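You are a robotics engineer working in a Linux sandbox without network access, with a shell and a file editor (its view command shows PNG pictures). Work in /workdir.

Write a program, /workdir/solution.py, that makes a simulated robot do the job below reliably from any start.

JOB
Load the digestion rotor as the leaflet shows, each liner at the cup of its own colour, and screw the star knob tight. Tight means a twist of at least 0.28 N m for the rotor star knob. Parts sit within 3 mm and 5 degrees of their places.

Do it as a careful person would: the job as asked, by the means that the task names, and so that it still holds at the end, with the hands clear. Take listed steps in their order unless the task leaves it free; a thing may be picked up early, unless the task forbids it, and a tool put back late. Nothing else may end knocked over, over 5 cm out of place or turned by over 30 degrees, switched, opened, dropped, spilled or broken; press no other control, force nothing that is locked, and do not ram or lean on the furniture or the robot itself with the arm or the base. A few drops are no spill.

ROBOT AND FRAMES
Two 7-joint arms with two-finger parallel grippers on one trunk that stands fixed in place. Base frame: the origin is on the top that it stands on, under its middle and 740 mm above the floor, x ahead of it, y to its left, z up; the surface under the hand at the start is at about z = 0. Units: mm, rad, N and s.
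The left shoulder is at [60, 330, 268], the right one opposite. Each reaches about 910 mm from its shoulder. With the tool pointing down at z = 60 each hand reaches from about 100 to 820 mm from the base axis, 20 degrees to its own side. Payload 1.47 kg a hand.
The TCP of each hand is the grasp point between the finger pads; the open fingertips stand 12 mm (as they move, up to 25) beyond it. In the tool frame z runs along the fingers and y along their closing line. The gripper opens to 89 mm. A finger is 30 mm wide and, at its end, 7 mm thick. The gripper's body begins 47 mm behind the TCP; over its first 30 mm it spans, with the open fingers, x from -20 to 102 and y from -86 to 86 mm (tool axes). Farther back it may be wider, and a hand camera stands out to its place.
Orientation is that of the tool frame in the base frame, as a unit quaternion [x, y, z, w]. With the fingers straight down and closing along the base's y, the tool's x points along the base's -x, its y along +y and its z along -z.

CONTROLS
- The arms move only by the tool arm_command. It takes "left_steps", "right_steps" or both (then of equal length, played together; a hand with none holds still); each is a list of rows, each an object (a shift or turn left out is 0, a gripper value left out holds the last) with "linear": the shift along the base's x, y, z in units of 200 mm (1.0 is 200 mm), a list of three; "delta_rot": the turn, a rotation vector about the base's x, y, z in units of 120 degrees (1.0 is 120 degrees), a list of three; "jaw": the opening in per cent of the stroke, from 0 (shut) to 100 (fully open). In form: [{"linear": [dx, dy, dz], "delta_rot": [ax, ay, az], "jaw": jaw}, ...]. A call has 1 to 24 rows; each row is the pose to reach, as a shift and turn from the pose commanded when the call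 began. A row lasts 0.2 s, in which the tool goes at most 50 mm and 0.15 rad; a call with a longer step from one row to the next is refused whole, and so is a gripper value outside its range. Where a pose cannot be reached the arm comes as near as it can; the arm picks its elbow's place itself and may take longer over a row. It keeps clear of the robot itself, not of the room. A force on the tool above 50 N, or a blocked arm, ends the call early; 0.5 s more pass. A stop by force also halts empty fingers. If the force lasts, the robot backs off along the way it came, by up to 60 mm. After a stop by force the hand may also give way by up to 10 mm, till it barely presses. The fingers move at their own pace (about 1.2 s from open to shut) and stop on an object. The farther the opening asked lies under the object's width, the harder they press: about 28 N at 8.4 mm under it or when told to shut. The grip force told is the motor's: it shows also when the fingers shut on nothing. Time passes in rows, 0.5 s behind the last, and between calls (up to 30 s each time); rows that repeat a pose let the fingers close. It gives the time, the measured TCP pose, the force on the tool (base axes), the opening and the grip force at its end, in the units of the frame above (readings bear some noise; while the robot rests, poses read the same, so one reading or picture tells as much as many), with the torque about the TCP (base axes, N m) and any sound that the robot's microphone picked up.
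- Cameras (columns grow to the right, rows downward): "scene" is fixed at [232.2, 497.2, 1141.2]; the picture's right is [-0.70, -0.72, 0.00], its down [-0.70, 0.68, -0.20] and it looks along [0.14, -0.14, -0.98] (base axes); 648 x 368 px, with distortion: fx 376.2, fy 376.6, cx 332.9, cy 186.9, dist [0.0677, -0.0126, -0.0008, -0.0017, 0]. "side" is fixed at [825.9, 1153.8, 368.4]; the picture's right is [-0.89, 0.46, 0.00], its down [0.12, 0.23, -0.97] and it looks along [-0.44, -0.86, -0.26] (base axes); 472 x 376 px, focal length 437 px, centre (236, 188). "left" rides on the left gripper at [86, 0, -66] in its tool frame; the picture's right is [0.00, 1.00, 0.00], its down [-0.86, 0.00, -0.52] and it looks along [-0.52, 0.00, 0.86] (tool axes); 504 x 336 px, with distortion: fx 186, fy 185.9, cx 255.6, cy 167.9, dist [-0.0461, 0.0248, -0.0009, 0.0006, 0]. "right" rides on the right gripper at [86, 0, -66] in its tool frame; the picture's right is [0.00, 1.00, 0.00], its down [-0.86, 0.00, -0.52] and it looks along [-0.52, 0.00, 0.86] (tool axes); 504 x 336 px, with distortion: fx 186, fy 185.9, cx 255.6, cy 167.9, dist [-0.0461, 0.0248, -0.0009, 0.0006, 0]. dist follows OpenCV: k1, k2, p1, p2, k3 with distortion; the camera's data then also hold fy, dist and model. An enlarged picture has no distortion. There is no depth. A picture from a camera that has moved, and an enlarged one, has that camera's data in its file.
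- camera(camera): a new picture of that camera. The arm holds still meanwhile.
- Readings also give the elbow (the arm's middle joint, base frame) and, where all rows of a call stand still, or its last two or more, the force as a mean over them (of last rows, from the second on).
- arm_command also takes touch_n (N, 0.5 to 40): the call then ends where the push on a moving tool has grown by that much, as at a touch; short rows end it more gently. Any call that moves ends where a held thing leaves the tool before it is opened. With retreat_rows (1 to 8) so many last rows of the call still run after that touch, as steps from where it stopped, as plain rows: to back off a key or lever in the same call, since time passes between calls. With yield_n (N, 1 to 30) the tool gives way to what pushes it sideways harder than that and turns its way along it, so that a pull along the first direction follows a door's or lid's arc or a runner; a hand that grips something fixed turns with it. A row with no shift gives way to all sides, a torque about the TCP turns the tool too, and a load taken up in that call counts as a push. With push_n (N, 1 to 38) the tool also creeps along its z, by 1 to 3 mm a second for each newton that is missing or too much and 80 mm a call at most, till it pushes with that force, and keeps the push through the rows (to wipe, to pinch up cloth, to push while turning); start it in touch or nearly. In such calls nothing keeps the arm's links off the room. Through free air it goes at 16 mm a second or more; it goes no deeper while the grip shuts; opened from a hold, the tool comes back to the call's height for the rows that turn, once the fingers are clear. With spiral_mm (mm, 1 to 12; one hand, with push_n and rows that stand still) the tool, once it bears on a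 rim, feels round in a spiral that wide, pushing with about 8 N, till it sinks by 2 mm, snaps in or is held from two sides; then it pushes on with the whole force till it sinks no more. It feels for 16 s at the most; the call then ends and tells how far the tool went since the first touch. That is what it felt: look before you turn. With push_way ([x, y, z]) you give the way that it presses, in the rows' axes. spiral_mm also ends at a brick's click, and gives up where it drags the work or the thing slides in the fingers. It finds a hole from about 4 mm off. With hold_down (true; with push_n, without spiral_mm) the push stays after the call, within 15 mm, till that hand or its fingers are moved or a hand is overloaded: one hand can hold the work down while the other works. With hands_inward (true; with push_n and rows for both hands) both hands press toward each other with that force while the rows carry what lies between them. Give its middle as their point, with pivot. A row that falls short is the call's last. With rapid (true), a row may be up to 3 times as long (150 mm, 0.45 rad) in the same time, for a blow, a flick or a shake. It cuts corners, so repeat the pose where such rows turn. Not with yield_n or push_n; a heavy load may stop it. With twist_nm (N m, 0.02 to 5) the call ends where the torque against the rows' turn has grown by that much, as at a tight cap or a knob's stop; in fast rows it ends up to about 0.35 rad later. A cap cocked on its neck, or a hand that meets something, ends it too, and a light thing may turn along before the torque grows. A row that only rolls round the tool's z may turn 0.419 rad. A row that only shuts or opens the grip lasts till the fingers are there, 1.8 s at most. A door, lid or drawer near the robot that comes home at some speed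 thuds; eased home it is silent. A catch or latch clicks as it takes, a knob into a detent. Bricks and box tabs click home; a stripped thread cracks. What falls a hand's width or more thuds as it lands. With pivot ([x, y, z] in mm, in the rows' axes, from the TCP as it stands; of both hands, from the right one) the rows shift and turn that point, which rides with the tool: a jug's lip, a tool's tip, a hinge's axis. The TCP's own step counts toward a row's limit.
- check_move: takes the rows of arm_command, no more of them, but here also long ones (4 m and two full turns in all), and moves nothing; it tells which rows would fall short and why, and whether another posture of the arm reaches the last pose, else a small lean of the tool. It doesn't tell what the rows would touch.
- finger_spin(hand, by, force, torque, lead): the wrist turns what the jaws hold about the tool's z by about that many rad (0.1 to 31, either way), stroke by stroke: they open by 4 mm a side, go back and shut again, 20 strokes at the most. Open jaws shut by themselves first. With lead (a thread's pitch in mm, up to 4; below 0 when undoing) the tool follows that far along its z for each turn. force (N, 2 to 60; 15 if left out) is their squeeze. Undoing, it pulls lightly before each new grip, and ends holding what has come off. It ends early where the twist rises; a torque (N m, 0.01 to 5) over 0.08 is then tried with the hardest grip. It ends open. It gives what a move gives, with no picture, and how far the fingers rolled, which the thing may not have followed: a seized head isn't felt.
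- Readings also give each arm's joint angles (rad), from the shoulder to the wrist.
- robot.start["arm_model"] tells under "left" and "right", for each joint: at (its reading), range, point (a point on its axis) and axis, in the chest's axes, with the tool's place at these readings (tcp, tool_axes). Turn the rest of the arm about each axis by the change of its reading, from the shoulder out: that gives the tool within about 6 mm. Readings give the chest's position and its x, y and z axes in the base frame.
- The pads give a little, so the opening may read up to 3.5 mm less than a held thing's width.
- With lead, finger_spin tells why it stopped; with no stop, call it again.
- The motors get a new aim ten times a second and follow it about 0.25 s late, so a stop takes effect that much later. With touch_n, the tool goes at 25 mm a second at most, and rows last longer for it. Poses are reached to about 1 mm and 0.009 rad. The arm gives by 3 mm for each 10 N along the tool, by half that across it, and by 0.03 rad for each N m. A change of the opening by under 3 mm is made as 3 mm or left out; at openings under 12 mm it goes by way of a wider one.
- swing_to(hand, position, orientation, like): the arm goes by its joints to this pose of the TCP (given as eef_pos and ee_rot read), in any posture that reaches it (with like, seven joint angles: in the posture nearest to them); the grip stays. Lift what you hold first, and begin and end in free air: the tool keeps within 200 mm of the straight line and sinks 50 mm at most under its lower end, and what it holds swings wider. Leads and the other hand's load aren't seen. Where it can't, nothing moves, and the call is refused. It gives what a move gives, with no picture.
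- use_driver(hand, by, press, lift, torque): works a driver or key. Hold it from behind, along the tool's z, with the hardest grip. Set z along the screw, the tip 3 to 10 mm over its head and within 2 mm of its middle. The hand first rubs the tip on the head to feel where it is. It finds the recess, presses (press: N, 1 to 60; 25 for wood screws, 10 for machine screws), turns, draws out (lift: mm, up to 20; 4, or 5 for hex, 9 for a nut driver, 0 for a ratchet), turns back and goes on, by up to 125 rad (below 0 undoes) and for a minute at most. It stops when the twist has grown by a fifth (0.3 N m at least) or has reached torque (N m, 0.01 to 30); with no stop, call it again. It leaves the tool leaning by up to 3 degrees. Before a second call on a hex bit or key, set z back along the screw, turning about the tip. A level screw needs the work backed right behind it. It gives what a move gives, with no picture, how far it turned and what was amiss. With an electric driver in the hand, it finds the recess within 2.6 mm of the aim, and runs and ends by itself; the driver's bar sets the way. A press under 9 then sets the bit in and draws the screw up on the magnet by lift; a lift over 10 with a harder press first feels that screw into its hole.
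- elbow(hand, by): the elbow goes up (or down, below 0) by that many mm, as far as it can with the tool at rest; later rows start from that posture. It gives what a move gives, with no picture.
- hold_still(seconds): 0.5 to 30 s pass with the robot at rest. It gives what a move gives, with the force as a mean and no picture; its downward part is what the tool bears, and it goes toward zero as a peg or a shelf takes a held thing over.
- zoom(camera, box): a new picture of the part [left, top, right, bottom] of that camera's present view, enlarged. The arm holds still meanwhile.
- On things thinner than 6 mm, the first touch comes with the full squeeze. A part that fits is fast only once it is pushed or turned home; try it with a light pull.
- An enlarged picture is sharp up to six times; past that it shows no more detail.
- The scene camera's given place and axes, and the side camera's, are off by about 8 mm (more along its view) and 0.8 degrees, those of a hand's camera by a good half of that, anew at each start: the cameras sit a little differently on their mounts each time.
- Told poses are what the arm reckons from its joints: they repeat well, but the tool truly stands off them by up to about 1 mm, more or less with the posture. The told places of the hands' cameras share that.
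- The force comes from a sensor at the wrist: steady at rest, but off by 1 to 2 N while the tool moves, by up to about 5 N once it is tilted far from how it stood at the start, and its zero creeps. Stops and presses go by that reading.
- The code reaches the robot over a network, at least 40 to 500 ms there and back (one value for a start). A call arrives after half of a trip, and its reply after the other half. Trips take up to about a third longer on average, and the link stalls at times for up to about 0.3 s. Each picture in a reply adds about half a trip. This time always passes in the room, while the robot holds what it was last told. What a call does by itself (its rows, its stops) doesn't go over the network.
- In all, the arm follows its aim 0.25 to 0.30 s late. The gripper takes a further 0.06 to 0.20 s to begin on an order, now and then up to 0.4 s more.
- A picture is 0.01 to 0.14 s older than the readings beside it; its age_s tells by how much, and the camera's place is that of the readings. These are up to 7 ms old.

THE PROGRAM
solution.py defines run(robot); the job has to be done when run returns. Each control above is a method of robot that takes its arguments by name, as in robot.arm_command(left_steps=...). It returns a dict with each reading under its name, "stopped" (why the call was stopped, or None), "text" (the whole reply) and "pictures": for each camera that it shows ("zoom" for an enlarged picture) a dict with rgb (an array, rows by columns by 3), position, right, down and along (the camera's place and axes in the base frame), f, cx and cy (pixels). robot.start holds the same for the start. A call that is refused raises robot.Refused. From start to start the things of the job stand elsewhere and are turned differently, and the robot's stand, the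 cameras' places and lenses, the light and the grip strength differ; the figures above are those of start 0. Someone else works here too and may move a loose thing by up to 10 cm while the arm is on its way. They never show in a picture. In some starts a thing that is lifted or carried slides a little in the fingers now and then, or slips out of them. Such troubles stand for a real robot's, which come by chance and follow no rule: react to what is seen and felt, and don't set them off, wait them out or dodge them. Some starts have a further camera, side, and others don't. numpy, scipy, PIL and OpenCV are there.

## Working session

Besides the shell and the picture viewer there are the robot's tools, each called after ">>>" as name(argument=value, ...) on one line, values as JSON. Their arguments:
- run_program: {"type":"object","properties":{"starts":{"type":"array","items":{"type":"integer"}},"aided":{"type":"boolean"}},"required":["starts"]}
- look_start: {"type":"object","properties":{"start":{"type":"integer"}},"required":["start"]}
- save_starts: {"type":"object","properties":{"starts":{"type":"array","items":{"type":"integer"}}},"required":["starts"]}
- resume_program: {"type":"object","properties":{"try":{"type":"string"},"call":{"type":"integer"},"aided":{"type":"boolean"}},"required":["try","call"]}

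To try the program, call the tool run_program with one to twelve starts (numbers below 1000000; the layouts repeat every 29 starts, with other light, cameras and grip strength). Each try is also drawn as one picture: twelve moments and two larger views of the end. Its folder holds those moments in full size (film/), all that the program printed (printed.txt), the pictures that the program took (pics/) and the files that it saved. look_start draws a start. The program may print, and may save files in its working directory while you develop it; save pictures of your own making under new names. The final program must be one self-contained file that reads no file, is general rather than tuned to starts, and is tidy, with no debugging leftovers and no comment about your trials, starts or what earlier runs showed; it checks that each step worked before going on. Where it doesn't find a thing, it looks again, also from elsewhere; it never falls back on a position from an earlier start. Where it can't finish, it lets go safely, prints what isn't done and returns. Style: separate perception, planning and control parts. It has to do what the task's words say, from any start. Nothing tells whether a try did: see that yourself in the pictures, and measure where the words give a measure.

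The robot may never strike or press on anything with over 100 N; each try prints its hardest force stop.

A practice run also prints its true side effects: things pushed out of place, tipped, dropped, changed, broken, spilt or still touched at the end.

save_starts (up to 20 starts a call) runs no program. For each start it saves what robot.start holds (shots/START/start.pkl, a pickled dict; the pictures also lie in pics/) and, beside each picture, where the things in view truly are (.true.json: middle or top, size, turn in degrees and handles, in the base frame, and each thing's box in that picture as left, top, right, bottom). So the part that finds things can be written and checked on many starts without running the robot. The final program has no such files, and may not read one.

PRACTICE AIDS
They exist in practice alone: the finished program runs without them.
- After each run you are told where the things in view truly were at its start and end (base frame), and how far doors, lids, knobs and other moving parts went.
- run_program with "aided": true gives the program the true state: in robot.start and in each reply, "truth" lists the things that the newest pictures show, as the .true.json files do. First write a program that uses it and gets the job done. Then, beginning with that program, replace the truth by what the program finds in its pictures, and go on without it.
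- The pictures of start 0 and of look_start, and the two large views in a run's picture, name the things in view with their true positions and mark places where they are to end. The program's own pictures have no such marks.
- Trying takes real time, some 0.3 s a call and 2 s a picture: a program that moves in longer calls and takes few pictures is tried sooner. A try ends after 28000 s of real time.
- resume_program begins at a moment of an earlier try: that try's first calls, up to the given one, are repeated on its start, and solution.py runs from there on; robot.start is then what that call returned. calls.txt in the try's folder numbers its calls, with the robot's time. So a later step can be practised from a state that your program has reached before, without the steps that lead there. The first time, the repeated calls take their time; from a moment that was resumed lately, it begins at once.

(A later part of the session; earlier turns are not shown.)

>>> run_program(starts=[333,335,340])

```text
start 333: the program ran to its end; ended at 470 s after 282 calls; force stops 0; side effects: none; picture: runs/076_start333/film.png
truly, at the start (base frame, mm): digestion rotor middle [355.0, -229.0, 84.0], turned -51.0 degrees; pressure sleeve middle [59.0, -202.0, 42.0], turned 25.0 degrees; red banded liner middle [707.0, -241.0, 52.0], turned -88.0 degrees; liner lid middle [433.0, -92.0, 14.0], turned -166.0 degrees; pressure sleeve middle [281.0, -65.0, 42.0], turned 150.0 degrees; yellow banded liner middle [470.0, -328.0, 52.0], turned -174.0 degrees; liner lid middle [246.0, -374.0, 14.0], turned -35.0 degrees; pressure sleeve middle [234.0, -141.0, 42.0], turned 5.0 degrees; green banded liner middle [540.0, -242.0, 52.0], turned -41.0 degrees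; liner lid middle [632.0, -292.0, 14.0], turned -59.0 degrees; pressure sleeve middle [177.0, -38.0, 42.0], turned -112.0 degrees; blue banded liner middle [554.0, -372.0, 52.0], turned -147.0 degrees; liner lid middle [402.0, -405.0, 14.0], turned 143.0 degrees; rotor clamping cross middle [162.0, 133.0, 15.0], turned 85.0 degrees; rotor star knob middle [698.0, -458.0, 11.0], turned -10.0 degrees; leaflet middle [564.0, 0.0, 133.0], turned -44.0 degrees
truly, at the end (base frame, mm): digestion rotor middle [355.0, -229.0, 84.0], turned -51.0 degrees; pressure sleeve middle [411.0, -236.0, 56.0], turned 11.0 degrees; red banded liner middle [707.0, -241.0, 52.0], turned -88.0 degrees; liner lid middle [433.0, -92.0, 14.0], turned -166.0 degrees; pressure sleeve middle [300.0, -222.0, 56.0], turned -117.0 degrees; yellow banded liner middle [470.0, -328.0, 52.0], turned -174.0 degrees; liner lid middle [246.0, -374.0, 14.0], turned -35.0 degrees; pressure sleeve middle [349.0, -285.0, 56.0], turned -102.0 degrees; green banded liner middle [540.0, -242.0, 52.0], turned -41.0 degrees; liner lid middle [632.0, -292.0, 14.0], turned -59.0 degrees; pressure sleeve middle [362.0, -174.0, 56.0], turned -62.0 degrees; blue banded liner middle [554.0, -372.0, 52.0], turned -147.0 degrees; liner lid middle [402.0, -405.0, 14.0], turned 143.0 degrees; rotor clamping cross middle [162.0, 133.0, 15.0], turned 85.0 degrees; rotor star knob middle [698.0, -458.0, 11.0], turned -10.0 degrees
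sleeve at the blue cup: left leaning
sleeve at the green cup: left leaning
Stopped because test over. Not done: liner at the red cup, liner at the yellow cup, liner at the blue cup, liner at the green cup, lid at the red cup, lid at the yellow cup, lid at the blue cup, lid at the green cup, cross, knob, tightening the knob.
real 262 s, cpu 44 s, calls 282

start 335: the program ran to its end; ended at 490 s after 296 calls; force stops 0; side effects: none; picture: runs/076_start335/film.png
truly, at the start (base frame, mm): digestion rotor middle [341.0, 211.0, 84.0], turned -137.0 degrees; pressure sleeve middle [693.0, 246.0, 42.0], turned -31.0 degrees; red banded liner middle [245.0, -77.0, 52.0], turned 136.0 degrees; liner lid middle [398.0, 334.0, 14.0], turned -139.0 degrees; pressure sleeve middle [574.0, 246.0, 42.0], turned 144.0 degrees; yellow banded liner middle [100.0, 171.0, 52.0], turned -64.0 degrees; liner lid middle [603.0, 356.0, 14.0], turned -76.0 degrees; pressure sleeve middle [633.0, 431.0, 42.0], turned 99.0 degrees; green banded liner middle [370.0, 42.0, 52.0], turned -135.0 degrees; liner lid middle [221.0, 356.0, 14.0], turned -173.0 degrees; pressure sleeve middle [263.0, 434.0, 42.0], turned 97.0 degrees; blue banded liner middle [228.0, 100.0, 52.0], turned -117.0 degrees; liner lid middle [297.0, -17.0, 14.0], turned 28.0 degrees; rotor clamping cross middle [497.0, 562.0, 15.0], turned 86.0 degrees; rotor star knob middle [132.0, -91.0, 11.0], turned -158.0 degrees; leaflet middle [531.0, -16.0, 133.0], turned -134.0 degrees
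truly, at the end (base frame, mm): digestion rotor middle [341.0, 211.0, 84.0], turned -137.0 degrees; pressure sleeve middle [339.0, 154.0, 56.0], turned 163.0 degrees; red banded liner middle [245.0, -77.0, 52.0], turned 136.0 degrees; liner lid middle [398.0, 334.0, 14.0], turned -139.0 degrees; pressure sleeve middle [397.0, 209.0, 56.0], turned 24.0 degrees; yellow banded liner middle [100.0, 171.0, 52.0], turned -64.0 degrees; liner lid middle [603.0, 356.0, 14.0], turned -76.0 degrees; pressure sleeve middle [284.0, 212.0, 56.0], turned -66.0 degrees; green banded liner middle [370.0, 42.0, 52.0], turned -135.0 degrees; liner lid middle [221.0, 356.0, 14.0], turned -173.0 degrees; pressure sleeve middle [342.0, 266.0, 56.0], turned 161.0 degrees; blue banded liner middle [228.0, 100.0, 52.0], turned -117.0 degrees; liner lid middle [297.0, -17.0, 14.0], turned 28.0 degrees; rotor clamping cross middle [497.0, 562.0, 15.0], turned 86.0 degrees; rotor star knob middle [132.0, -91.0, 11.0], turned -158.0 degrees
sleeve at the green cup: left leaning
sleeve at the green cup: the part is no longer where it was
sleeve at the blue cup: left leaning
sleeve at the blue cup: the part is no longer where it was
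Stopped because test over. Not done: liner at the yellow cup, liner at the red cup, liner at the green cup, liner at the blue cup, lid at the yellow cup, lid at the red cup, lid at the green cup, lid at the blue cup, cross, knob, tightening the knob.
real 313 s, cpu 81 s, calls 296

start 340: the program ran to its end; ended at 1128 s after 747 calls; force stops 0; side effects: none; picture: runs/076_start340/film.png
truly, at the start (base frame, mm): digestion rotor middle [330.0, -172.0, 84.0], turned -137.0 degrees; pressure sleeve middle [268.0, -365.0, 42.0], turned 110.0 degrees; red banded liner middle [557.0, -205.0, 52.0], turned 84.0 degrees; liner lid middle [294.0, 73.0, 14.0], turned 134.0 degrees; pressure sleeve middle [480.0, -125.0, 42.0], turned -70.0 degrees; yellow banded liner middle [455.0, -345.0, 52.0], turned -6.0 degrees; liner lid middle [197.0, -105.0, 14.0], turned -37.0 degrees; pressure sleeve middle [48.0, -183.0, 42.0], turned -171.0 degrees; green banded liner middle [496.0, -234.0, 52.0], turned -159.0 degrees; liner lid middle [393.0, -423.0, 14.0], turned 82.0 degrees; pressure sleeve middle [196.0, -313.0, 42.0], turned -135.0 degrees; blue banded liner middle [546.0, -466.0, 52.0], turned 145.0 degrees; liner lid middle [349.0, -475.0, 14.0], turned 99.0 degrees; rotor clamping cross middle [170.0, 108.0, 15.0], turned 49.0 degrees; rotor star knob middle [609.0, -366.0, 11.0], turned -107.0 degrees; leaflet middle [591.0, -32.0, 133.0], turned -45.0 degrees
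truly, at the end (base frame, mm): digestion rotor middle [330.0, -172.0, 84.0], turned -137.0 degrees; pressure sleeve middle [329.0, -228.0, 56.0], turned 69.0 degrees; red banded liner middle [557.0, -205.0, 52.0], turned 84.0 degrees; liner lid middle [294.0, 73.0, 14.0], turned 134.0 degrees; pressure sleeve middle [274.0, -170.0, 56.0], turned 91.0 degrees; yellow banded liner middle [455.0, -345.0, 52.0], turned -6.0 degrees; liner lid middle [197.0, -105.0, 14.0], turned -37.0 degrees; pressure sleeve middle [386.0, -173.0, 56.0], turned -114.0 degrees; green banded liner middle [244.0, -15.0, 52.0], turned -114.0 degrees; liner lid middle [393.0, -423.0, 14.0], turned 82.0 degrees; pressure sleeve middle [332.0, -115.0, 56.0], turned -67.0 degrees; blue banded liner middle [546.0, -466.0, 52.0], turned 145.0 degrees; liner lid middle [349.0, -475.0, 14.0], turned 99.0 degrees; rotor clamping cross middle [170.0, 108.0, 15.0], turned 49.0 degrees; rotor star knob middle [609.0, -366.0, 11.0], turned -107.0 degrees
sleeve at the red cup: left leaning
sleeve at the red cup: the way down to the part is not free
sleeve at the blue cup: no grip was found that can seat the part
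sleeve at the blue cup: left leaning
Stopped because test over. Not done: liner at the yellow cup, liner at the green cup, liner at the red cup, liner at the blue cup, lid at the yellow cup, lid at the green cup, lid at the red cup, lid at the blue cup, cross, knob, tightening the knob.
real 694 s, cpu 233 s, calls 747
```

```bash
cd /workdir && ls && wc -l src/*.py && ls runs | tail -20
```

```text
__pycache__
build.py
built.py
chk.py
d0.npy
dev_drop.py
dev_exp.py
dev_lean.py
dev_log.py
dev_resume.py
dev_resume319.py
dev_resume337.py
dev_wary.py
dev_x.py
devlib.py
droplib.py
e1.py
e2.py
e3.py
e4.py
ed.py
exp_arg.txt
explore_lib.py
final_candidate.py
final_v1.py
final_v2.py
final_v3.py
fitdev.py
kin_test.py
leanlib.py
lg.sh
lint.py
m1.py
m2.py
m3.py
m4.py
m5.py
m6.py
m7.py
m8.py
main.py
meas.py
mk_resume.py
o2
o4.txt
o7.txt
p1.py
p2.py
p3.py
p4.py
p5.py
p6.py
p7.py
pics
plot_layouts.py
runs
sheet.py
shots
show.sh
slides.py
slips.sh
sol_dev.py
solution.py
src
src_bak1
src_bak10
src_bak11
src_bak12
src_bak13
src_bak14
src_bak15
src_bak16
src_bak2
src_bak3
src_bak4
src_bak5
src_bak6
src_bak7
src_bak8
src_bak9
start0
t_152.py
t_152b.py
t_153.py
t_284.py
t_284b.py
t_319.py
t_319b.py
t_319c.py
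t_337.py
t_337b.py
t_6.py
t_cal.py
t_clear.py
t_col.py
t_conf.py
t_cross.py
t_cup.py
t_dbg.py
t_det.py
t_dev.py
t_elbow.py
t_end.py
t_expo.py
t_fall.py
t_fall2.py
t_far.py
t_geo.py
t_h2.py
t_h3.py
t_held.py
t_hue.py
t_knob.py
t_knob2.py
t_knob3.py
t_lean.py
t_lean2.py
t_lid.py
t_lid2.py
t_lid3.py
t_lid4.py
t_mast.py
t_near.py
t_open.py
t_park.py
t_plan.py
t_reach.py
t_reach2.py
t_reach3.py
t_reach4.py
t_reg.py
t_right.py
t_room.py
t_rot.py
t_self.py
t_seq.py
t_six.py
t_swing.py
t_swing2.py
t_thru.py
truth.py
view
   253 src/a_head.py
   211 src/b_perception.py
   543 src/c_outline.py
   433 src/e_planning.py
   281 src/g_control.py
   969 src/i_job.py
  2690 total
070_start334
070_start335
070_start336
070_start337
070_start338
070_start339
070_start340
070_start341
070_start342
070_start343
070_start344
072_start337
073_start337
074_start333
074_start335
074_start337
074_start340
076_start333
076_start335
076_start340
```

```bash
cd /workdir && ls runs/076_start340 && wc runs/076_start340/log.txt && cut -c1-220 runs/076_start340/log.txt | head -250
```

```text
calls.txt
d001_confirm.jpg
d002_confirm.jpg
d003_held.jpg
d004_measure.jpg
d005_held.jpg
d006_measure.jpg
d007_measure.jpg
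d008_confirm.jpg
d009_confirm.jpg
d010_held.jpg
d011_measure.jpg
d012_held.jpg
d013_measure.jpg
d014_measure.jpg
d015_confirm.jpg
d016_confirm.jpg
d017_held.jpg
d018_measure.jpg
d019_held.jpg
d020_measure.jpg
d021_search.jpg
d022_fallen.jpg
d023_review.jpg
d024_review.jpg
d025_confirm.jpg
d026_confirm.jpg
d027_held.jpg
d028_measure.jpg
d029_held.jpg
d030_measure.jpg
d031_measure.jpg
d032_review.jpg
d033_confirm.jpg
d034_confirm.jpg
d035_held.jpg
d036_held.jpg
d037_review.jpg
d038_confirm.jpg
d039_held.jpg
d040_held.jpg
d041_search.jpg
d042_fallen.jpg
d043_review.jpg
d044_confirm.jpg
d045_held.jpg
d046_held.jpg
d047_search.jpg
d048_fallen.jpg
d049_review.jpg
d050_confirm.jpg
d051_held.jpg
d052_held.jpg
d053_search.jpg
d054_fallen.jpg
d055_review.jpg
d056_confirm.jpg
d057_held.jpg
d058_held.jpg
d059_search.jpg
d060_fallen.jpg
d061_review.jpg
d062_confirm.jpg
d063_held.jpg
d064_held.jpg
d065_search.jpg
d066_fallen.jpg
d067_review.jpg
d068_confirm.jpg
d069_held.jpg
d070_held.jpg
d071_search.jpg
d072_fallen.jpg
d073_review.jpg
d074_confirm.jpg
d075_held.jpg
d076_held.jpg
d077_search.jpg
d078_fallen.jpg
d079_review.jpg
d080_confirm.jpg
d081_held.jpg
d082_held.jpg
d083_search.jpg
d084_fallen.jpg
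d085_review.jpg
d086_confirm.jpg
d087_held.jpg
d088_held.jpg
d089_search.jpg
d090_fallen.jpg
d091_review.jpg
d092_review.jpg
d093_confirm.jpg
d094_held.jpg
d095_held.jpg
d096_search.jpg
d097_fallen.jpg
d098_review.jpg
d099_confirm.jpg
d100_held.jpg
d101_held.jpg
d102_search.jpg
d103_fallen.jpg
d104_review.jpg
d105_confirm.jpg
d106_held.jpg
d107_held.jpg
d108_search.jpg
d109_fallen.jpg
d110_review.jpg
d111_confirm.jpg
d112_held.jpg
d113_held.jpg
d114_search.jpg
d115_fallen.jpg
d116_review.jpg
d117_confirm.jpg
d118_held.jpg
d119_held.jpg
d120_search.jpg
d121_fallen.jpg
d122_review.jpg
d123_confirm.jpg
d124_held.jpg
d125_held.jpg
d126_confirm.jpg
d127_confirm.jpg
d128_held.jpg
d129_measure.jpg
d130_held.jpg
d131_measure.jpg
d132_search.jpg
d133_fallen.jpg
d134_review.jpg
d135_confirm.jpg
d136_held.jpg
d137_held.jpg
d138_confirm.jpg
d139_confirm.jpg
d140_held.jpg
d141_measure.jpg
d142_held.jpg
d143_measure.jpg
d144_measure.jpg
film
film.png
h003.pkl
h005.pkl
h010.pkl
h012.pkl
h017.pkl
h019.pkl
h027.pkl
h029.pkl
h035.pkl
h036.pkl
h039.pkl
h040.pkl
h045.pkl
h046.pkl
h051.pkl
h052.pkl
h057.pkl
h058.pkl
h063.pkl
h064.pkl
h069.pkl
h070.pkl
h075.pkl
h076.pkl
h081.pkl
h082.pkl
h087.pkl
h088.pkl
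h094.pkl
h095.pkl
h100.pkl
h101.pkl
h106.pkl
h107.pkl
h112.pkl
h113.pkl
h118.pkl
h119.pkl
h124.pkl
h125.pkl
h128.pkl
h130.pkl
h136.pkl
h137.pkl
h140.pkl
h142.pkl
joints.txt
log.txt
pics
printed.txt
solution.py
  818  9540 51762 runs/076_start340/log.txt
  1 swung left [ 0.77 -0.37  0.01  1.91  0.01  1.6  -2.37] [ 0.14  0.53 -0.14]
  2 swung left [ 0.77 -0.61  0.    1.58  0.01  2.17 -2.37] [-0.57 -0.06  0.  ]
  3 swung left [ 0.67 -0.61 -0.02  1.58 -0.01  2.17 -1.56] [ 0.06  0.37 -0.2 ]
  4 swung left [ 0.48 -0.61  0.    1.58  0.01  2.17 -0.79] [-0.07  0.39 -0.4 ]
  5 swung left [ 0.33 -0.61  0.    1.58  0.01  2.17 -0.01] [-0.38  0.27 -0.3 ]
  5 arrived left [ 0.33 -0.61  0.    1.58  0.01  2.17 -0.01] cramped
  6     [call 6 elbow] None 
  6 TEXT right hand out of reach, approached as far as the arm can: row 1
  6 elbow raised 45.00 28.39 [-0.78 -0.36  0.25  2.22  0.09  1.27  2.56]
  7 swung right [-0.07 -0.42  0.09  2.31  0.04  1.25  2.39] [-0.19  0.35 -0.35]
  8 swung right [ 0.52 -0.48  0.04  2.39  0.02  1.23  2.19] [-0.37  0.62 -0.1 ]
  8 arrived right [ 0.52 -0.48  0.04  2.39  0.02  1.23  2.19] 
  9 sight rotor 0.93 [ 325.12 -169.81   -2.  ] -0.03
 10 arrived right [ 0.79 -0.49 -0.19  2.39 -0.09  1.24  0.83] 
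 11 sight rotor 0.90 [ 327.44 -175.85   -2.29] -0.03
 13     [call 13 elbow] None 
 13 elbow raised 70.00 49.90 [ 0.92 -0.51 -0.3   2.39 -0.15  1.24 -0.6 ]
 13 arrived right [ 0.92 -0.51 -0.3   2.39 -0.15  1.24 -0.6 ] 
 14 sight rotor 0.91 [ 333.32 -174.12   -2.16] -0.03
 16     [call 16 elbow] None 
 16 elbow raised 70.00 79.07 [ 1.11 -0.55 -0.46  2.39 -0.24  1.26 -1.97]
 16 arrived right [ 1.11 -0.55 -0.46  2.39 -0.24  1.26 -1.97] 
 17 sight rotor 0.90 [ 332.22 -168.37   -2.34] -0.03
 17 calibration right [-0.71 -0.84  0.83] [-4.16 -0.27 -2.63] 0.16 [0.93 0.90 0.91 0.90]
 19     [call 19 elbow] None 
 19 elbow raised 70.00 57.68 [ 0.92 -0.58 -0.27  2.19 -0.15  1.52 -2.04]
 19 arrived right [ 0.92 -0.58 -0.27  2.19 -0.15  1.52 -2.04] 
 20 TEXT taken
 21 found lid [ 195.73 -104.91   14.03] 0.00 0.95 None True True 
 22 found sleeve [ 194.87 -312.68   42.02] 0.00 0.95 None True True 
 23 found sleeve [ 266.69 -364.78   41.89] 0.00 0.95 None True True 
 24 found lid [293.1   73.51  13.97] 0.00 0.86 None True True 
 25 found sleeve [ 478.54 -125.1    41.7 ] 0.00 0.91 None True True 
 26 found knob [ 606.53 -365.72   10.39] 0.00 0.94 None True True 
 27 found liner [ 454.29 -345.56   51.9 ] 0.00 0.83 yellow True True 
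 28 found liner [ 556.07 -205.1    51.95] 0.00 0.84 red True True 
 29 found liner [ 494.96 -234.26   51.96] 0.00 0.88 green True True 
 30 found lid [ 391.66 -423.21   13.93] 0.00 0.86 None True True 
 31 found lid [ 347.93 -474.88   13.96] 0.00 0.85 None True True 
 32 found sleeve [ 205.91 -279.99   41.98] 0.00 0.28 None True True 
 33 found sleeve [ 263.86 -321.4    41.98] 0.00 0.23 None True True 
 34 found sleeve [ 434.12 -127.39   42.  ] 0.00 0.23 None True True 
 35 arrived right [ 0.56 -0.56 -0.02  2.2  -0.01  1.5  -0.74] 
 37 found sleeve [  47.31 -182.71   41.82] 0.00 0.95 None True True 
 38 found liner [ 545.11 -465.48   51.83] 0.00 0.91 blue True True 
 39 arrived right [ 0.21 -0.57  0.23  2.2   0.12  1.51  0.62] 
 41 found cross [170.8  107.48  14.62] 0.00 0.90 None True True 
 43     [call 43 elbow] None 
 43 elbow raised 70.00 85.56 [-0.02 -0.62  0.38  2.2   0.22  1.53  1.96]
 43 arrived right [-0.02 -0.62  0.38  2.2   0.22  1.53  1.96] 
 44 parts [[lid None [196.00 -105.00]] [sleeve None [195.00 -313.00]] [sleeve None [267.00 -365.00]] [lid None [293.00 74.00]] [sleeve None [479.00 -125.00]] [knob None [607.00 -366.00]] [liner yellow [454.00 -346.00]] [
 44 choice right 11.12 True
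 46 arrived right [0.12 0.14 0.3  1.98 0.07 1.17 0.64] 
 47 pick sleeve None [ 478.49 -124.75    0.  ] moved [-0.05  0.35  0.3 ] 0.92 [  0.45 466.81  66.08  -0.72   0.     0.17   0.  ]
 48 TEXT every row is in reach
 51 confirm sleeve 0.91 [ 0.73 -0.14 -0.28] 1.00
 51    pic 1
 53 confirm sleeve 0.89 [ 0.43 -0.08 -0.43] 1.00
 53    pic 2
 54 gripped 39.20 18.7 [ 0.  -0.3  0.2]
 56 put sleeve at the yellow cup 13.07 [  0.65 266.45  80.83   1.85   0.     0.17  -0.  ]
 58 arrived right [ 0.61 -0.79  0.15  2.64 -0.07  1.25 -1.76] 
 59 held 0.86 shift [-0.33  0.05 -6.04] turn [ 0.01  0.33 -0.  ] gap 38.90
 59    pic 3
 59 measure rotor 0.89 shift [ 0.83 -0.19 -0.56] top [ 0.83 -0.19 -0.56] tilt 0.00
 59    pic 4
 61 held 0.90 shift [ 0.07 -0.1   0.44] turn [-0.1   0.02  0.  ] gap 38.90
 61    pic 5
 61 measure rotor 0.87 shift [ 0.22 -0.05  0.15] top [ 0.22 -0.05  0.15] tilt 0.00
 61    pic 6
 61   off [-0.49  0.41 57.87] 0.33 [ 0.61 -0.67  0.16  2.88 -0.08  0.89 -1.72]
 64     [call 64 arm_command] stopped in row 12 (right hand): the force on the tool changed by as much as was asked; the commanded pose now lies on the row's line, as far along as the tool got 
 64 TEXT stopped in row 12 (right hand): the force on the tool changed by as much as was asked; the commanded pose now lies on the row's line, as far along as the tool got
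 64   down True short 0.17 [0.81 0.4  0.17] [-0.4  0.   0.1] 38.90
 67 measure sleeve 0.97 shift [-1.61  0.51  0.21] top [-1.45  0.58  0.21] tilt 0.23
 67    pic 7
 67   coloured True
 67   seated sleeve at the yellow cup [-0.98  0.96  0.21] 0.23
 67 choice right 11.87 True
 70 arrived right [-0.31 -0.78  0.11  2.77  0.09  1.33 -0.  ] 
 71 pick sleeve None [ 266.9  -364.43    0.  ] moved [0.22 0.35 0.11] 0.89 [ -0.17 210.7   66.08  -0.1    0.     0.17   0.  ]
 75 confirm sleeve 0.87 [ 0.67 -0.05 -0.12] 1.00
 75    pic 8
 77 confirm sleeve 0.90 [ 0.2  -0.05 -0.11] 1.00
 77    pic 9
 78 gripped 39.20 17.5 [-0.2 -0.4  0.1]
 80 put sleeve at the green cup 13.84 [  0.36 287.78  79.9   -1.35   0.     0.17  -0.  ]
 82     [call 82 elbow] None 
 82 elbow raised 70.00 80.87 [-0.23 -0.66  0.37  2.51  0.38  1.36  0.95]
 82 arrived right [-0.23 -0.66  0.37  2.51  0.38  1.36  0.95] 
 83 held 0.84 shift [ 0.03  0.07 -0.17] turn [ 0.08 -0.07  0.  ] gap 39.20
 83    pic 10
 83 measure rotor 0.88 shift [-0.9   0.56  0.15] top [-0.9   0.57  0.15] tilt 0.00
 83    pic 11
 85 held 0.89 shift [ 0.15 -0.06  0.17] turn [-0.03 -0.1   0.  ] gap 39.20
 85    pic 12
 85 measure rotor 0.90 shift [-0.01  0.3  -0.02] top [-0.01  0.3  -0.02] tilt 0.00
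 85    pic 13
 85   off [-0.25 -0.11 57.38] 0.02 [-0.21 -0.52  0.47  2.74  0.46  0.99  0.91]
 88     [call 88 arm_command] stopped in row 12 (right hand): the force on the tool changed by as much as was asked; the commanded pose now lies on the row's line, as far along as the tool got 
 88   down True short 0.28 [0.47 0.1  0.28] [ 0.  -0.3  0.3] 39.20
 91 measure sleeve 0.96 shift [ 0.02 -1.08  0.41] top [ 0.05 -0.73  0.41] tilt 0.29
 91    pic 14
 91   coloured True
 91   seated sleeve at the green cup [ 0.65 -1.01  0.41] 0.29
 91 choice right 12.30 True
 93     [call 93 elbow] None 
 93 elbow raised 45.00 46.85 [-0.04 -0.6   0.25  2.62  0.32  1.2   1.02]
 94 swung right [ 0.2  -0.61  0.03  2.53  0.18  1.29  1.16] [ 0.2  0.2 -0.5]
 95 swung right [ 0.58 -0.69  0.04  2.56  0.18  1.45  0.71] [0.22 0.11 0.1 ]
 96 swung right [ 1.13 -0.77 -0.03  2.59  0.09  1.58  0.38] [ 0.24 -0.46 -0.1 ]
 97 swung right [ 1.59 -0.87  0.02  2.64  0.03  1.72  0.03] [-0.11 -0.18  0.2 ]
 98 swung right [ 1.58 -0.84  0.04  2.79  0.04  1.54  0.02] [-0.21  0.12 -0.13]
 98 arrived right [ 1.58 -0.84  0.04  2.79  0.04  1.54  0.02] 
 99 pick sleeve None [  47.82 -183.63    0.  ] moved [ 0.51 -0.92  0.18] 0.92 [  1.65 149.05  67.71  -0.08  -0.     0.35   0.  ]
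103 confirm sleeve 0.94 [-0.21  0.21 -0.46] 1.00
103    pic 15
105 confirm sleeve 0.93 [ 0.18 -0.45  0.  ] 1.00
105    pic 16
106 gripped 39.20 18.8 [-0.4  0.3 -0.2]
108 put sleeve at the red cup 16.45 [  0.67 348.13  81.22   0.34   0.     0.35   0.  ]
109 arrived right [ 1.19 -0.16 -0.42  2.11 -0.15  1.52 -0.19] 
110 held 0.79 shift [-0.37  0.28 -0.07] turn [ 0.25  0.13 -0.  ] gap 39.20
110    pic 17
110 measure rotor 0.86 shift [ 0.01 -0.96 -0.02] top [ 0.01 -0.96 -0.02] tilt 0.00
110    pic 18
112 held 0.87 shift [0.1  0.15 0.14] turn [ 0.13 -0.06  0.  ] gap 39.20
112    pic 19
112 measure rotor 0.82 shift [-0.05 -0.16  0.27] top [-0.05 -0.16  0.27] tilt 0.00
112    pic 20
112   off [-0.51  0.07 57.12] 0.09 [ 1.15 -0.02 -0.42  2.3  -0.11  1.2  -0.22]
112 LEAN -100 16.38 [ 350.56 -120.03   65.7 ]
114 arrived right [ 0.91  0.46 -0.58  1.65  0.36  2.   -0.53] 
116     [call 116 arm_command] stopped in row 19 (right hand): the force on the tool changed by as much as was asked; the commanded pose now lies on the row's line, as far along as the tool got 
116 LEAN down [-0.45 -0.31 -0.4 ]
119 TRACE 
119 PRINT sleeve at the red cup: left leaning
124     [call 124 elbow] None 
124 elbow raised 70.00 55.41 [ 1.1  -0.48 -0.35  2.2  -0.15  1.4  -2.05]
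124 arrived right [ 1.1  -0.48 -0.35  2.2  -0.15  1.4  -2.05] 
126    pic 21
126 fallen? sleeve [ 489.17 -162.03   20.  ] 90.00 0.75
127    pic 22
127 found sleeve [ 488.72 -160.99   20.  ] 90.00 0.85 None True True 0.00
127 fallen? sleeve [ 489.17 -162.03   20.  ] 90.00 0.74
127 fallen? sleeve [ 465.17 -158.03   50.  ] 90.00 0.58
127 fallen? sleeve [ 465.17 -158.03   50.  ] 90.00 0.55
127 choice left -32.85 False
128     [call 128 elbow] None 
128 elbow raised 45.00 56.12 [ 1.1  -0.48 -0.35  2.2  -0.15  1.4  -2.05]
129 swung right [ 0.11 -0.38 -0.01  2.07  0.01  1.46 -1.83] [ 0.13  0.04 -0.58]
130 swung right [-0.43 -0.31 -0.02  1.91 -0.    1.54 -1.45] [ 0.15 -0.7   0.43]
131 swung right [-0.97 -0.23 -0.04  1.75 -0.01  1.62 -1.06] [-0.42 -0.28  0.05]
132 swung right [-1.51 -0.14 -0.06  1.58 -0.01  1.7  -0.69] [1.47 0.07 0.07]
133 swung right [-1.74 -0.03 -0.39  1.35 -0.01  1.81 -0.31] [-0.35  0.54 -0.01]
134 swung right [-2.16  0.1  -0.52  1.13  0.05  1.93 -0.04] [0.75 0.49 0.3 ]
134 arrived right [-2.16  0.1  -0.52  1.13  0.05  1.93 -0.04] 
135 swung left [ 0.59 -0.41  0.02  1.82  0.01  1.74  0.82] [ 0.28  0.56 -0.24]
136 swung left [ 0.8  -0.09  0.05  1.78  0.    1.45  1.51] [-0.03  0.09 -0.37]
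137 swung left [ 1.13  0.33 -0.06  1.52  0.02  1.3   2.19] [ 0.05 -0.35 -0.1 ]
137 arrived left [ 1.13  0.33 -0.06  1.52  0.02  1.3   2.19] cramped
138 sight rotor 0.91 [ 330.33 -176.82   -4.57] -0.03
139 arrived left [ 0.97  0.33  0.13  1.52 -0.04  1.3   0.78] 
140 sight rotor 0.88 [ 324.15 -173.37   -5.18] -0.03
141 arrived left [ 0.81  0.34  0.33  1.52 -0.11  1.3  -0.68] 
142 sight rotor 0.91 [ 326.91 -166.34   -5.05] -0.03
143 arrived left [ 0.69  0.36  0.47  1.52 -0.16  1.31 -2.09] 
144 sight rotor 0.90 [ 334.21 -168.27   -4.83] -0.03
144 calibration left [ 3.12 -4.47 -1.58] [-1.89 -0.14 -6.13] 0.20 [0.91 0.88 0.91 0.90]
147 arrived left [ 1.41  0.9  -0.42  1.11 -0.45  1.37  1.91] 
149 review fallen sleeve [ 490.27 -160.56   20.13] [1.56 0.43 0.13] 90.69 0.85
149    pic 23
149 TRACE 
149 PRINT sleeve at the red cup: the way down to the part is not free
152 review fallen sleeve [ 490.11 -160.62   20.25] [-0.17 -0.06  0.12] 91.19 0.83
152    pic 24
152 choice right 11.31 True
153 swung left [ 1.54  0.16 -0.3   1.72 -0.69  1.57  2.01] [-0.34  0.08  0.12]
154 swung left [ 0.68 -0.37  0.58  1.77 -0.58  1.89  1.74] [-0.28  0.36  0.75]
155 swung left [ 0.6  -0.56  0.59  1.46 -0.61  2.23  1.39] [-0.37  0.43  0.1 ]
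156 swung left [ 0.5  -0.64  0.15  1.42 -0.21  2.1   0.72] [0.04 0.45 0.2 ]
157 swung left [ 0.16 -0.37  0.01  1.11  0.01  2.41 -0.01] [-0.05  0.28  0.1 ]
158 swung left [ 0.16 -0.61  0.01  1.58  0.01  2.17 -0.01] [-0.55 -0.42 -0.7 ]
158 arrived left [ 0.16 -0.61  0.01  1.58  0.01  2.17 -0.01] cramped
160 swung right [-1.94 -0.19 -0.09  1.64 -0.02  1.77  0.04] [-1.68  0.01  0.12]
161 swung right [-1.42 -0.4  -0.03  2.01 -0.01  1.68  0.06] [-0.67 -0.53  0.34]
162 swung right [-0.91 -0.59  0.01  2.33  0.01  1.62  0.05] [-0.75  0.3   0.26]
163 swung right [-0.41 -0.74  0.    2.58  0.02  1.59  0.06] [ 0.14 -0.99  0.18]
164 swung right [ 0.09 -0.9  -0.01  2.82  0.02  1.58  0.08] [-0.13  0.18 -0.11]
164 arrived right [ 0.09 -0.9  -0.01  2.82  0.02  1.58  0.08] cramped
165 pick sleeve None [ 194.89 -312.37    0.  ] moved [0.45 1.91 0.  ] 0.88 [  0.13 138.14  67.71  -0.13  -0.     0.35   0.  ]
169 confirm sleeve 0.88 [ 0.51 -0.28 -0.18] 1.00
169    pic 25
171 confirm sleeve 0.91 [0.16 0.05 0.08] 1.00
171    pic 26
172 gripped 39.70 18.5 [ 0.2 -0.4  0. ]
174 put sleeve at the red cup 16.21 [  0.67 346.78  81.13   0.53   0.     0.35  -0.  ]
175 arrived right [ 0.46 -0.17  0.29  2.13 -0.1   1.49 -0.43] 
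176 held 0.86 shift [ 0.31 -0.32  0.1 ] turn [-0.2  -0.27 -0.  ] gap 39.70
176    pic 27
176 measure rotor 0.89 shift [ 0.52 -0.66  0.06] top [ 0.52 -0.65  0.06] tilt 0.00
176    pic 28
178 held 0.89 shift [ 0.03  0.44 -0.13] turn [-0.06 -0.04  0.  ] gap 39.70
178    pic 29
178 measure rotor 0.88 shift [-0.38  0.2   0.55] top [-0.38  0.2   0.55] tilt 0.00
178    pic 30
178   off [ 0.7   0.28 55.73] 0.34 [ 0.46 -0.03  0.3   2.33 -0.15  1.17 -0.36]
181     [call 181 arm_command] stopped in row 13 (right hand): the force on the tool changed by as much as was asked; the commanded pose now lies on the row's line, as far along as the tool got 
181   down True short -0.47 [-0.12 -0.07 -0.47] [-0.5 -0.7  0.2] 39.70
184 measure sleeve 0.95 shift [ 0.27  1.18 -0.26] top [ 0.49  1.07 -0.26] tilt 0.22
184    pic 31
184   coloured True
184   seated sleeve at the red cup [ 0.32  1.3  -0.27] 0.22
184 choice right 14.97 False
186 arrived right [ 0.18 -0.05  0.04  2.16  0.    1.04 -0.05] 
188 review fallen sleeve [ 490.25 -160.54   18.9 ] [ 0.14  0.08 -1.35] 89.95 0.90
188    pic 32
188 pick liner green [ 495.67 -234.98    0.  ] moved [ 0.43 -0.05  0.  ] 0.77 [  0.21 445.85  86.38   0.05   0.     0.     0.  ]
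192 confirm liner 0.83 [0.51 0.71 0.03] 1.00
192    pic 33
194 confirm liner 0.84 [ 0.49  0.74 -0.05] 0.87
194    pic 34
195 gripped 31.60 18.9 [-0.1  0.  -0.1]
198 held 0.78 shift [-0.38  0.84  0.27] turn [ 0.28  0.13 -0.  ] gap 31.60
198    pic 35
198 set down liner [244.42 -15.7   -0.  ] 0.00 [  1.04 363.82  86.89   0.01  -0.01  -0.    -0.  ]
199 arrived right [ 0.59 -0.37  0.42  2.44  0.17  1.05 -0.14] 
200 held 0.78 shift [-0.39 -0.42 -0.47] turn [-0.02  0.28 -0.  ] gap 31.60
200    pic 36
203     [call 203 arm_command] stopped in row 7 (right hand): the force on the tool changed by as much as was asked; the commanded pose now lies on the row's line, as far along as the tool got 
203   down [ 0.58  1.24 -0.06] [-0.1 -0.1  0. ] [ 0.56 -0.11  0.49  2.61  0.08  0.63 -0.07]
205 choice left 4.47 False
206     [call 206 elbow] None 
206 elbow raised 45.00 47.36 [ 0.59 -0.38  0.42  2.44  0.17  1.04 -0.15]
207 swung right [ 0.44 -0.34 -0.01  2.29 -0.01  1.18 -0.  ] [ 0.39 -1.11  0.48]
208 swung right [-0.16 -0.3  -0.01  2.12 -0.01  1.31  0.  ] [-0.04 -0.15  0.07]
209 swung right [-0.76 -0.24 -0.02  1.93 -0.01  1.45  0.  ] [-0.33 -0.1  -0.05]
210 swung right [-1.39 -0.16 -0.01  1.71 -0.    1.59 -0.  ] [-1.47  0.16 -0.07]
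211 swung right [-1.93 -0.06 -0.07  1.46 -0.01  1.74  0.01] [ 1.52 -1.16 -0.58]
212 swung right [-2.21  0.1  -0.46  1.13  0.05  1.93 -0.03] [ 0.95  0.89 -0.4 ]
212 arrived right [-2.21  0.1  -0.46  1.13  0.05  1.93 -0.03] 
214 swung left [ 0.41 -0.49  0.05  1.48 -0.07  2.31 -0.53] [-0.3   0.09 -0.2 ]
215 swung left [ 0.67 -0.48  0.18  1.5  -0.26  2.32 -1.04] [ 0.51 -0.33 -0.3 ]
216 swung left [ 0.84 -0.65  0.31  1.69 -0.39  2.14 -1.6 ] [-0.04  0.04 -0.4 ]
217 swung left [ 0.8  -0.34  0.32  1.94 -0.41  1.63 -1.38] [-0.19  0.08 -0.4 ]
218 swung left [ 1.17  0.15 -0.09  1.78 -0.52  1.35 -1.25] [-0.31 -0.34 -0.19]
219 swung left [ 1.09  0.76 -0.09  1.22 -0.48  1.27 -1.28] [ 0.36  0.04 -0.49]
219 arrived left [ 1.09  0.76 -0.09  1.22 -0.48  1.27 -1.28] cramped
221 review fallen sleeve [ 490.76 -160.56   19.62] [ 0.51 -0.03  0.72] 89.76 0.84
221    pic 37
```

```bash
cd /workdir && cut -c1-200 runs/076_start340/log.txt | sed -n 251,420p | grep -v "swung\|   pic "; echo ......; cat runs/076_start340/printed.txt
```

```text
221 pick sleeve None [ 457.77 -186.56   19.45] moved [ 0.51 -0.03  0.72] 0.84 [ -0.86 652.69  34.61  -1.62   0.     0.52  -0.  ]
225 confirm sleeve 0.77 [0.22 0.64 0.09] 1.00
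227 gripped 39.70 19.1 [ 0.4 -0.4 -0.4]
230 held 0.68 shift [ 0.08  0.2  -0.  ] turn [-0.    0.13 -0.  ] gap 39.70
230 set down sleeve [324.67  -8.81  20.  ] 90.00 [ -0.86 469.7   35.61   0.51  -0.     0.53  -0.  ]
233 arrived left [ 0.78  0.46 -0.04  1.62  0.21  1.55  0.33] cramped
234 held 0.80 shift [ 0.1  -1.26 -2.59] turn [-0.8  -0.59 -0.  ] gap 39.70
237     [call 237 arm_command] stopped in row 8 (left hand): the force on the tool changed by as much as was asked; the commanded pose now lies on the row's line, as far along as the tool got 
237 TEXT stopped in row 8 (left hand): the force on the tool changed by as much as was asked; the commanded pose now lies on the row's line, as far along as the tool got
237   down [-0.14 -0.7  -0.01] [0.3 0.1 0.1] [ 0.78  0.64 -0.02  1.71  0.22  1.28  0.3 ]
242 arrived left [ 0.81 -0.17  0.09  1.96  0.01  1.35  2.19] cramped
244 found sleeve [ 288.02 -128.83   56.04] 0.00 0.38 None True True 0.92
245 fallen? sleeve [366.55 -27.5   20.  ] 90.00 0.73
246 found sleeve [366.39 -27.16  20.  ] 90.00 0.88 None True True 0.00
246 fallen? sleeve [366.55 -27.5   20.  ] 90.00 0.72
246 fallen? sleeve [362.55 -15.5   50.  ] 90.00 0.61
246 fallen? sleeve [362.55 -15.5   50.  ] 90.00 0.59
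246 choice left -11.69 False
250 arrived left [ 0.78  0.47 -0.03  1.59  0.21  1.57  0.34] cramped
252 review fallen sleeve [365.85 -26.9   19.77] [-0.54  0.26 -0.23] 90.52 0.85
252 pick sleeve None [326.25 -12.92  20.15] moved [-0.54  0.26 -0.23] 0.85 [ -0.86 473.79  40.76   0.52   0.     0.52  -0.  ]
256 confirm sleeve 0.76 [ 0.01  0.75 -0.08] 1.00
258 gripped 39.70 20.0 [-0.1  0.5 -0.2]
261 held 0.75 shift [ 0.22  0.39 -1.28] turn [ 0.23  0.27 -0.  ] gap 39.70
261 set down sleeve [324.67  -8.81  20.  ] 90.00 [ -0.85 470.72  41.89   0.51   0.     0.51  -0.  ]
262 arrived left [ 0.76  0.45 -0.01  1.62  0.2   1.55  0.35] cramped
263 held 0.73 shift [-0.07  0.24  0.11] turn [ 0.   -0.34  0.  ] gap 39.70
266     [call 266 arm_command] stopped in row 8 (left hand): the force on the tool changed by as much as was asked; the commanded pose now lies on the row's line, as far along as the tool got 
266   down [ 0.66 -0.55 -0.34] [ 0.3  0.1 -0.1] [0.75 0.63 0.01 1.71 0.21 1.29 0.3 ]
271 arrived left [ 0.82 -0.17  0.08  1.96  0.02  1.35  2.19] cramped
273 found sleeve [ 288.42 -126.47   56.  ] 0.00 0.38 None True True 0.95
274 fallen? sleeve [363.3  -27.24  20.  ] 90.00 0.78
275 found sleeve [365.01 -26.2   20.  ] 90.00 0.86 None True True 0.00
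275 fallen? sleeve [363.3  -27.24  20.  ] 90.00 0.72
275 fallen? sleeve [363.3  -15.24  50.  ] 90.00 0.63
275 fallen? sleeve [363.3  -15.24  50.  ] 90.00 0.59
275 choice left -19.33 False
279 arrived left [ 0.79  0.42 -0.04  1.67  0.22  1.54  0.35] cramped
281 review fallen sleeve [365.49 -26.36  19.49] [ 0.48 -0.16 -0.51] 89.76 0.85
281 pick sleeve None [404.94 -40.78  19.32] moved [ 0.48 -0.16 -0.51] 0.85 [ -0.86 473.17  40.48   0.51  -0.     0.52  -0.  ]
285 confirm sleeve 0.78 [-0.33  0.58 -0.14] 1.00
287 gripped 40.00 18.6 [-0.4  0.1  0.3]
290 held 0.73 shift [ 0.13 -0.14 -0.03] turn [ 0.    0.07 -0.  ] gap 40.00
290 set down sleeve [324.67  -8.81  20.  ] 90.00 [ -0.85 470.68  41.67   0.51  -0.     0.52  -0.  ]
291 arrived left [ 0.76  0.46 -0.01  1.61  0.2   1.57  0.35] cramped
292 held 0.69 shift [-0.09 -0.19 -0.03] turn [ 0.   0.1 -0. ] gap 40.00
295     [call 295 arm_command] stopped in row 8 (left hand): the force on the tool changed by as much as was asked; the commanded pose now lies on the row's line, as far along as the tool got 
295   down [ 0.3  -1.44 -0.28] [ 0.2  0.3 -0.1] [0.76 0.63 0.01 1.71 0.2  1.29 0.31]
300 arrived left [ 0.82 -0.17  0.08  1.96  0.01  1.35  2.19] cramped
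302 found sleeve [ 287.72 -129.16   56.04] 0.00 0.42 None True True 0.94
303 fallen? sleeve [363.19 -24.13  20.  ] 90.00 0.80
304 found sleeve [364.36 -24.58  20.  ] 90.00 0.86 None True True 0.00
304 fallen? sleeve [363.19 -24.13  20.  ] 90.00 0.75
304 fallen? sleeve [363.19 -16.13  50.  ] 90.00 0.69
304 fallen? sleeve [363.19 -16.13  50.  ] 90.00 0.64
304 choice left -6.59 False
308 arrived left [0.74 0.42 0.02 1.68 0.2  1.52 0.36] cramped
310 review fallen sleeve [364.28 -24.57  19.28] [-0.08  0.01 -0.72] 89.64 0.86
310 pick sleeve None [403.75 -38.95  19.02] moved [-0.08  0.01 -0.72] 0.86 [ -0.87 458.78  34.36   0.52   0.     0.52  -0.  ]
314 confirm sleeve 0.79 [-0.03  0.14 -0.01] 1.00
316 gripped 40.00 19.0 [-0.3  0.2 -0.3]
319 held 0.67 shift [ 0.28  0.04 -0.09] turn [-0.    0.13 -0.  ] gap 40.00
319 set down sleeve [324.67  -8.81  20.  ] 90.00 [ -0.87 457.39  35.32   0.52   0.     0.52   0.  ]
320 arrived left [ 0.77  0.42 -0.01  1.69  0.21  1.52  0.36] cramped
321 held 0.68 shift [ 0.35  0.06 -0.1 ] turn [-0.    0.02 -0.  ] gap 40.00
324     [call 324 arm_command] stopped in row 8 (left hand): the force on the tool changed by as much as was asked; the commanded pose now lies on the row's line, as far along as the tool got 
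324   down [-0.05  0.38 -0.07] [ 0.   0.2 -0.2] [0.76 0.6  0.01 1.79 0.21 1.24 0.3 ]
329 arrived left [ 0.87 -0.17  0.03  1.96  0.    1.35  2.2 ] cramped
331 found sleeve [ 287.68 -128.45   56.06] 0.00 0.41 None True True 0.94
332 fallen? sleeve [362.67 -22.34  20.  ] 90.00 0.80
333 found sleeve [364.15 -23.31  20.  ] 90.00 0.86 None True True 0.00
333 fallen? sleeve [362.67 -22.34  20.  ] 90.00 0.74
333 fallen? sleeve [362.67 -14.34  50.  ] 90.00 0.69
333 fallen? sleeve [362.67 -14.34  50.  ] 90.00 0.64
333 choice left -13.59 False
337 arrived left [0.76 0.42 0.   1.69 0.2  1.52 0.35] cramped
339 review fallen sleeve [364.07 -23.24  19.14] [-0.08  0.07 -0.86] 89.65 0.84
339 pick sleeve None [403.46 -37.83  18.89] moved [-0.08  0.07 -0.86] 0.84 [ -0.87 457.6   34.22   0.52   0.     0.52  -0.  ]
343 confirm sleeve 0.81 [-0.02  0.49  0.12] 1.00
345 gripped 40.00 18.8 [-0.2  0.3 -0.2]
348 held 0.76 shift [ 0.15 -0.17 -1.95] turn [ 0.05 -0.34  0.  ] gap 40.00
348 set down sleeve [324.67  -8.81  20.  ] 90.00 [ -0.87 459.64  35.65   0.52   0.     0.51   0.  ]
349 arrived left [0.74 0.41 0.02 1.69 0.19 1.51 0.36] cramped
350 held 0.77 shift [ 0.   -0.   -0.01] turn [ 0.   -0.07 -0.  ] gap 40.00
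353     [call 353 arm_command] stopped in row 8 (left hand): the force on the tool changed by as much as was asked; the commanded pose now lies on the row's line, as far along as the tool got 
353   down [ 0.66 -0.73 -0.49] [0.1 0.2 0.2] [0.74 0.6  0.04 1.77 0.19 1.24 0.32]
358 arrived left [ 0.8  -0.17  0.1   1.96  0.01  1.35  2.19] cramped
360 found sleeve [ 288.1  -127.93   56.  ] 0.00 0.39 None True True 0.94
361 fallen? sleeve [363.31 -23.49  20.  ] 90.00 0.73
362 found sleeve [366.57 -24.43  20.  ] 90.00 0.85 None True True 0.00
362 fallen? sleeve [367.31 -23.49  20.  ] 90.00 0.72
362 fallen? sleeve [363.31 -15.49  50.  ] 90.00 0.69
362 fallen? sleeve [363.31 -15.49  50.  ] 90.00 0.66
362 choice left -31.16 False
366 arrived left [ 0.78  0.47 -0.04  1.6   0.21  1.57  0.34] cramped
368 review fallen sleeve [366.4  -24.63  19.29] [-0.17 -0.2  -0.71] 89.65 0.85
368 pick sleeve None [405.95 -38.76  19.03] moved [-0.17 -0.2  -0.71] 0.85 [ -0.85 472.44  40.28   0.51   0.     0.52  -0.  ]
372 confirm sleeve 0.79 [-0.01  0.39  0.13] 1.00
374 gripped 40.00 18.7 [ 0.   0.5 -0.1]
377 held 0.75 shift [-0.31 -0.62 -2.28] turn [-0.46 -0.24 -0.  ] gap 40.00
377 set down sleeve [363.44 -48.81  20.  ] 90.00 [ -0.85 528.03  41.82   0.51   0.     0.51  -0.  ]
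......
sleeve at the red cup: left leaning
sleeve at the red cup: the way down to the part is not free
sleeve at the blue cup: no grip was found that can seat the part
sleeve at the blue cup: left leaning
Stopped because test over. Not done: liner at the yellow cup, liner at the green cup, liner at the red cup, liner at the blue cup, lid at the yellow cup, lid at the green cup, lid at the red cup, lid at the blue cup, cross, knob, tightening the knob.
real 694 s, cpu 233 s, calls 747
```

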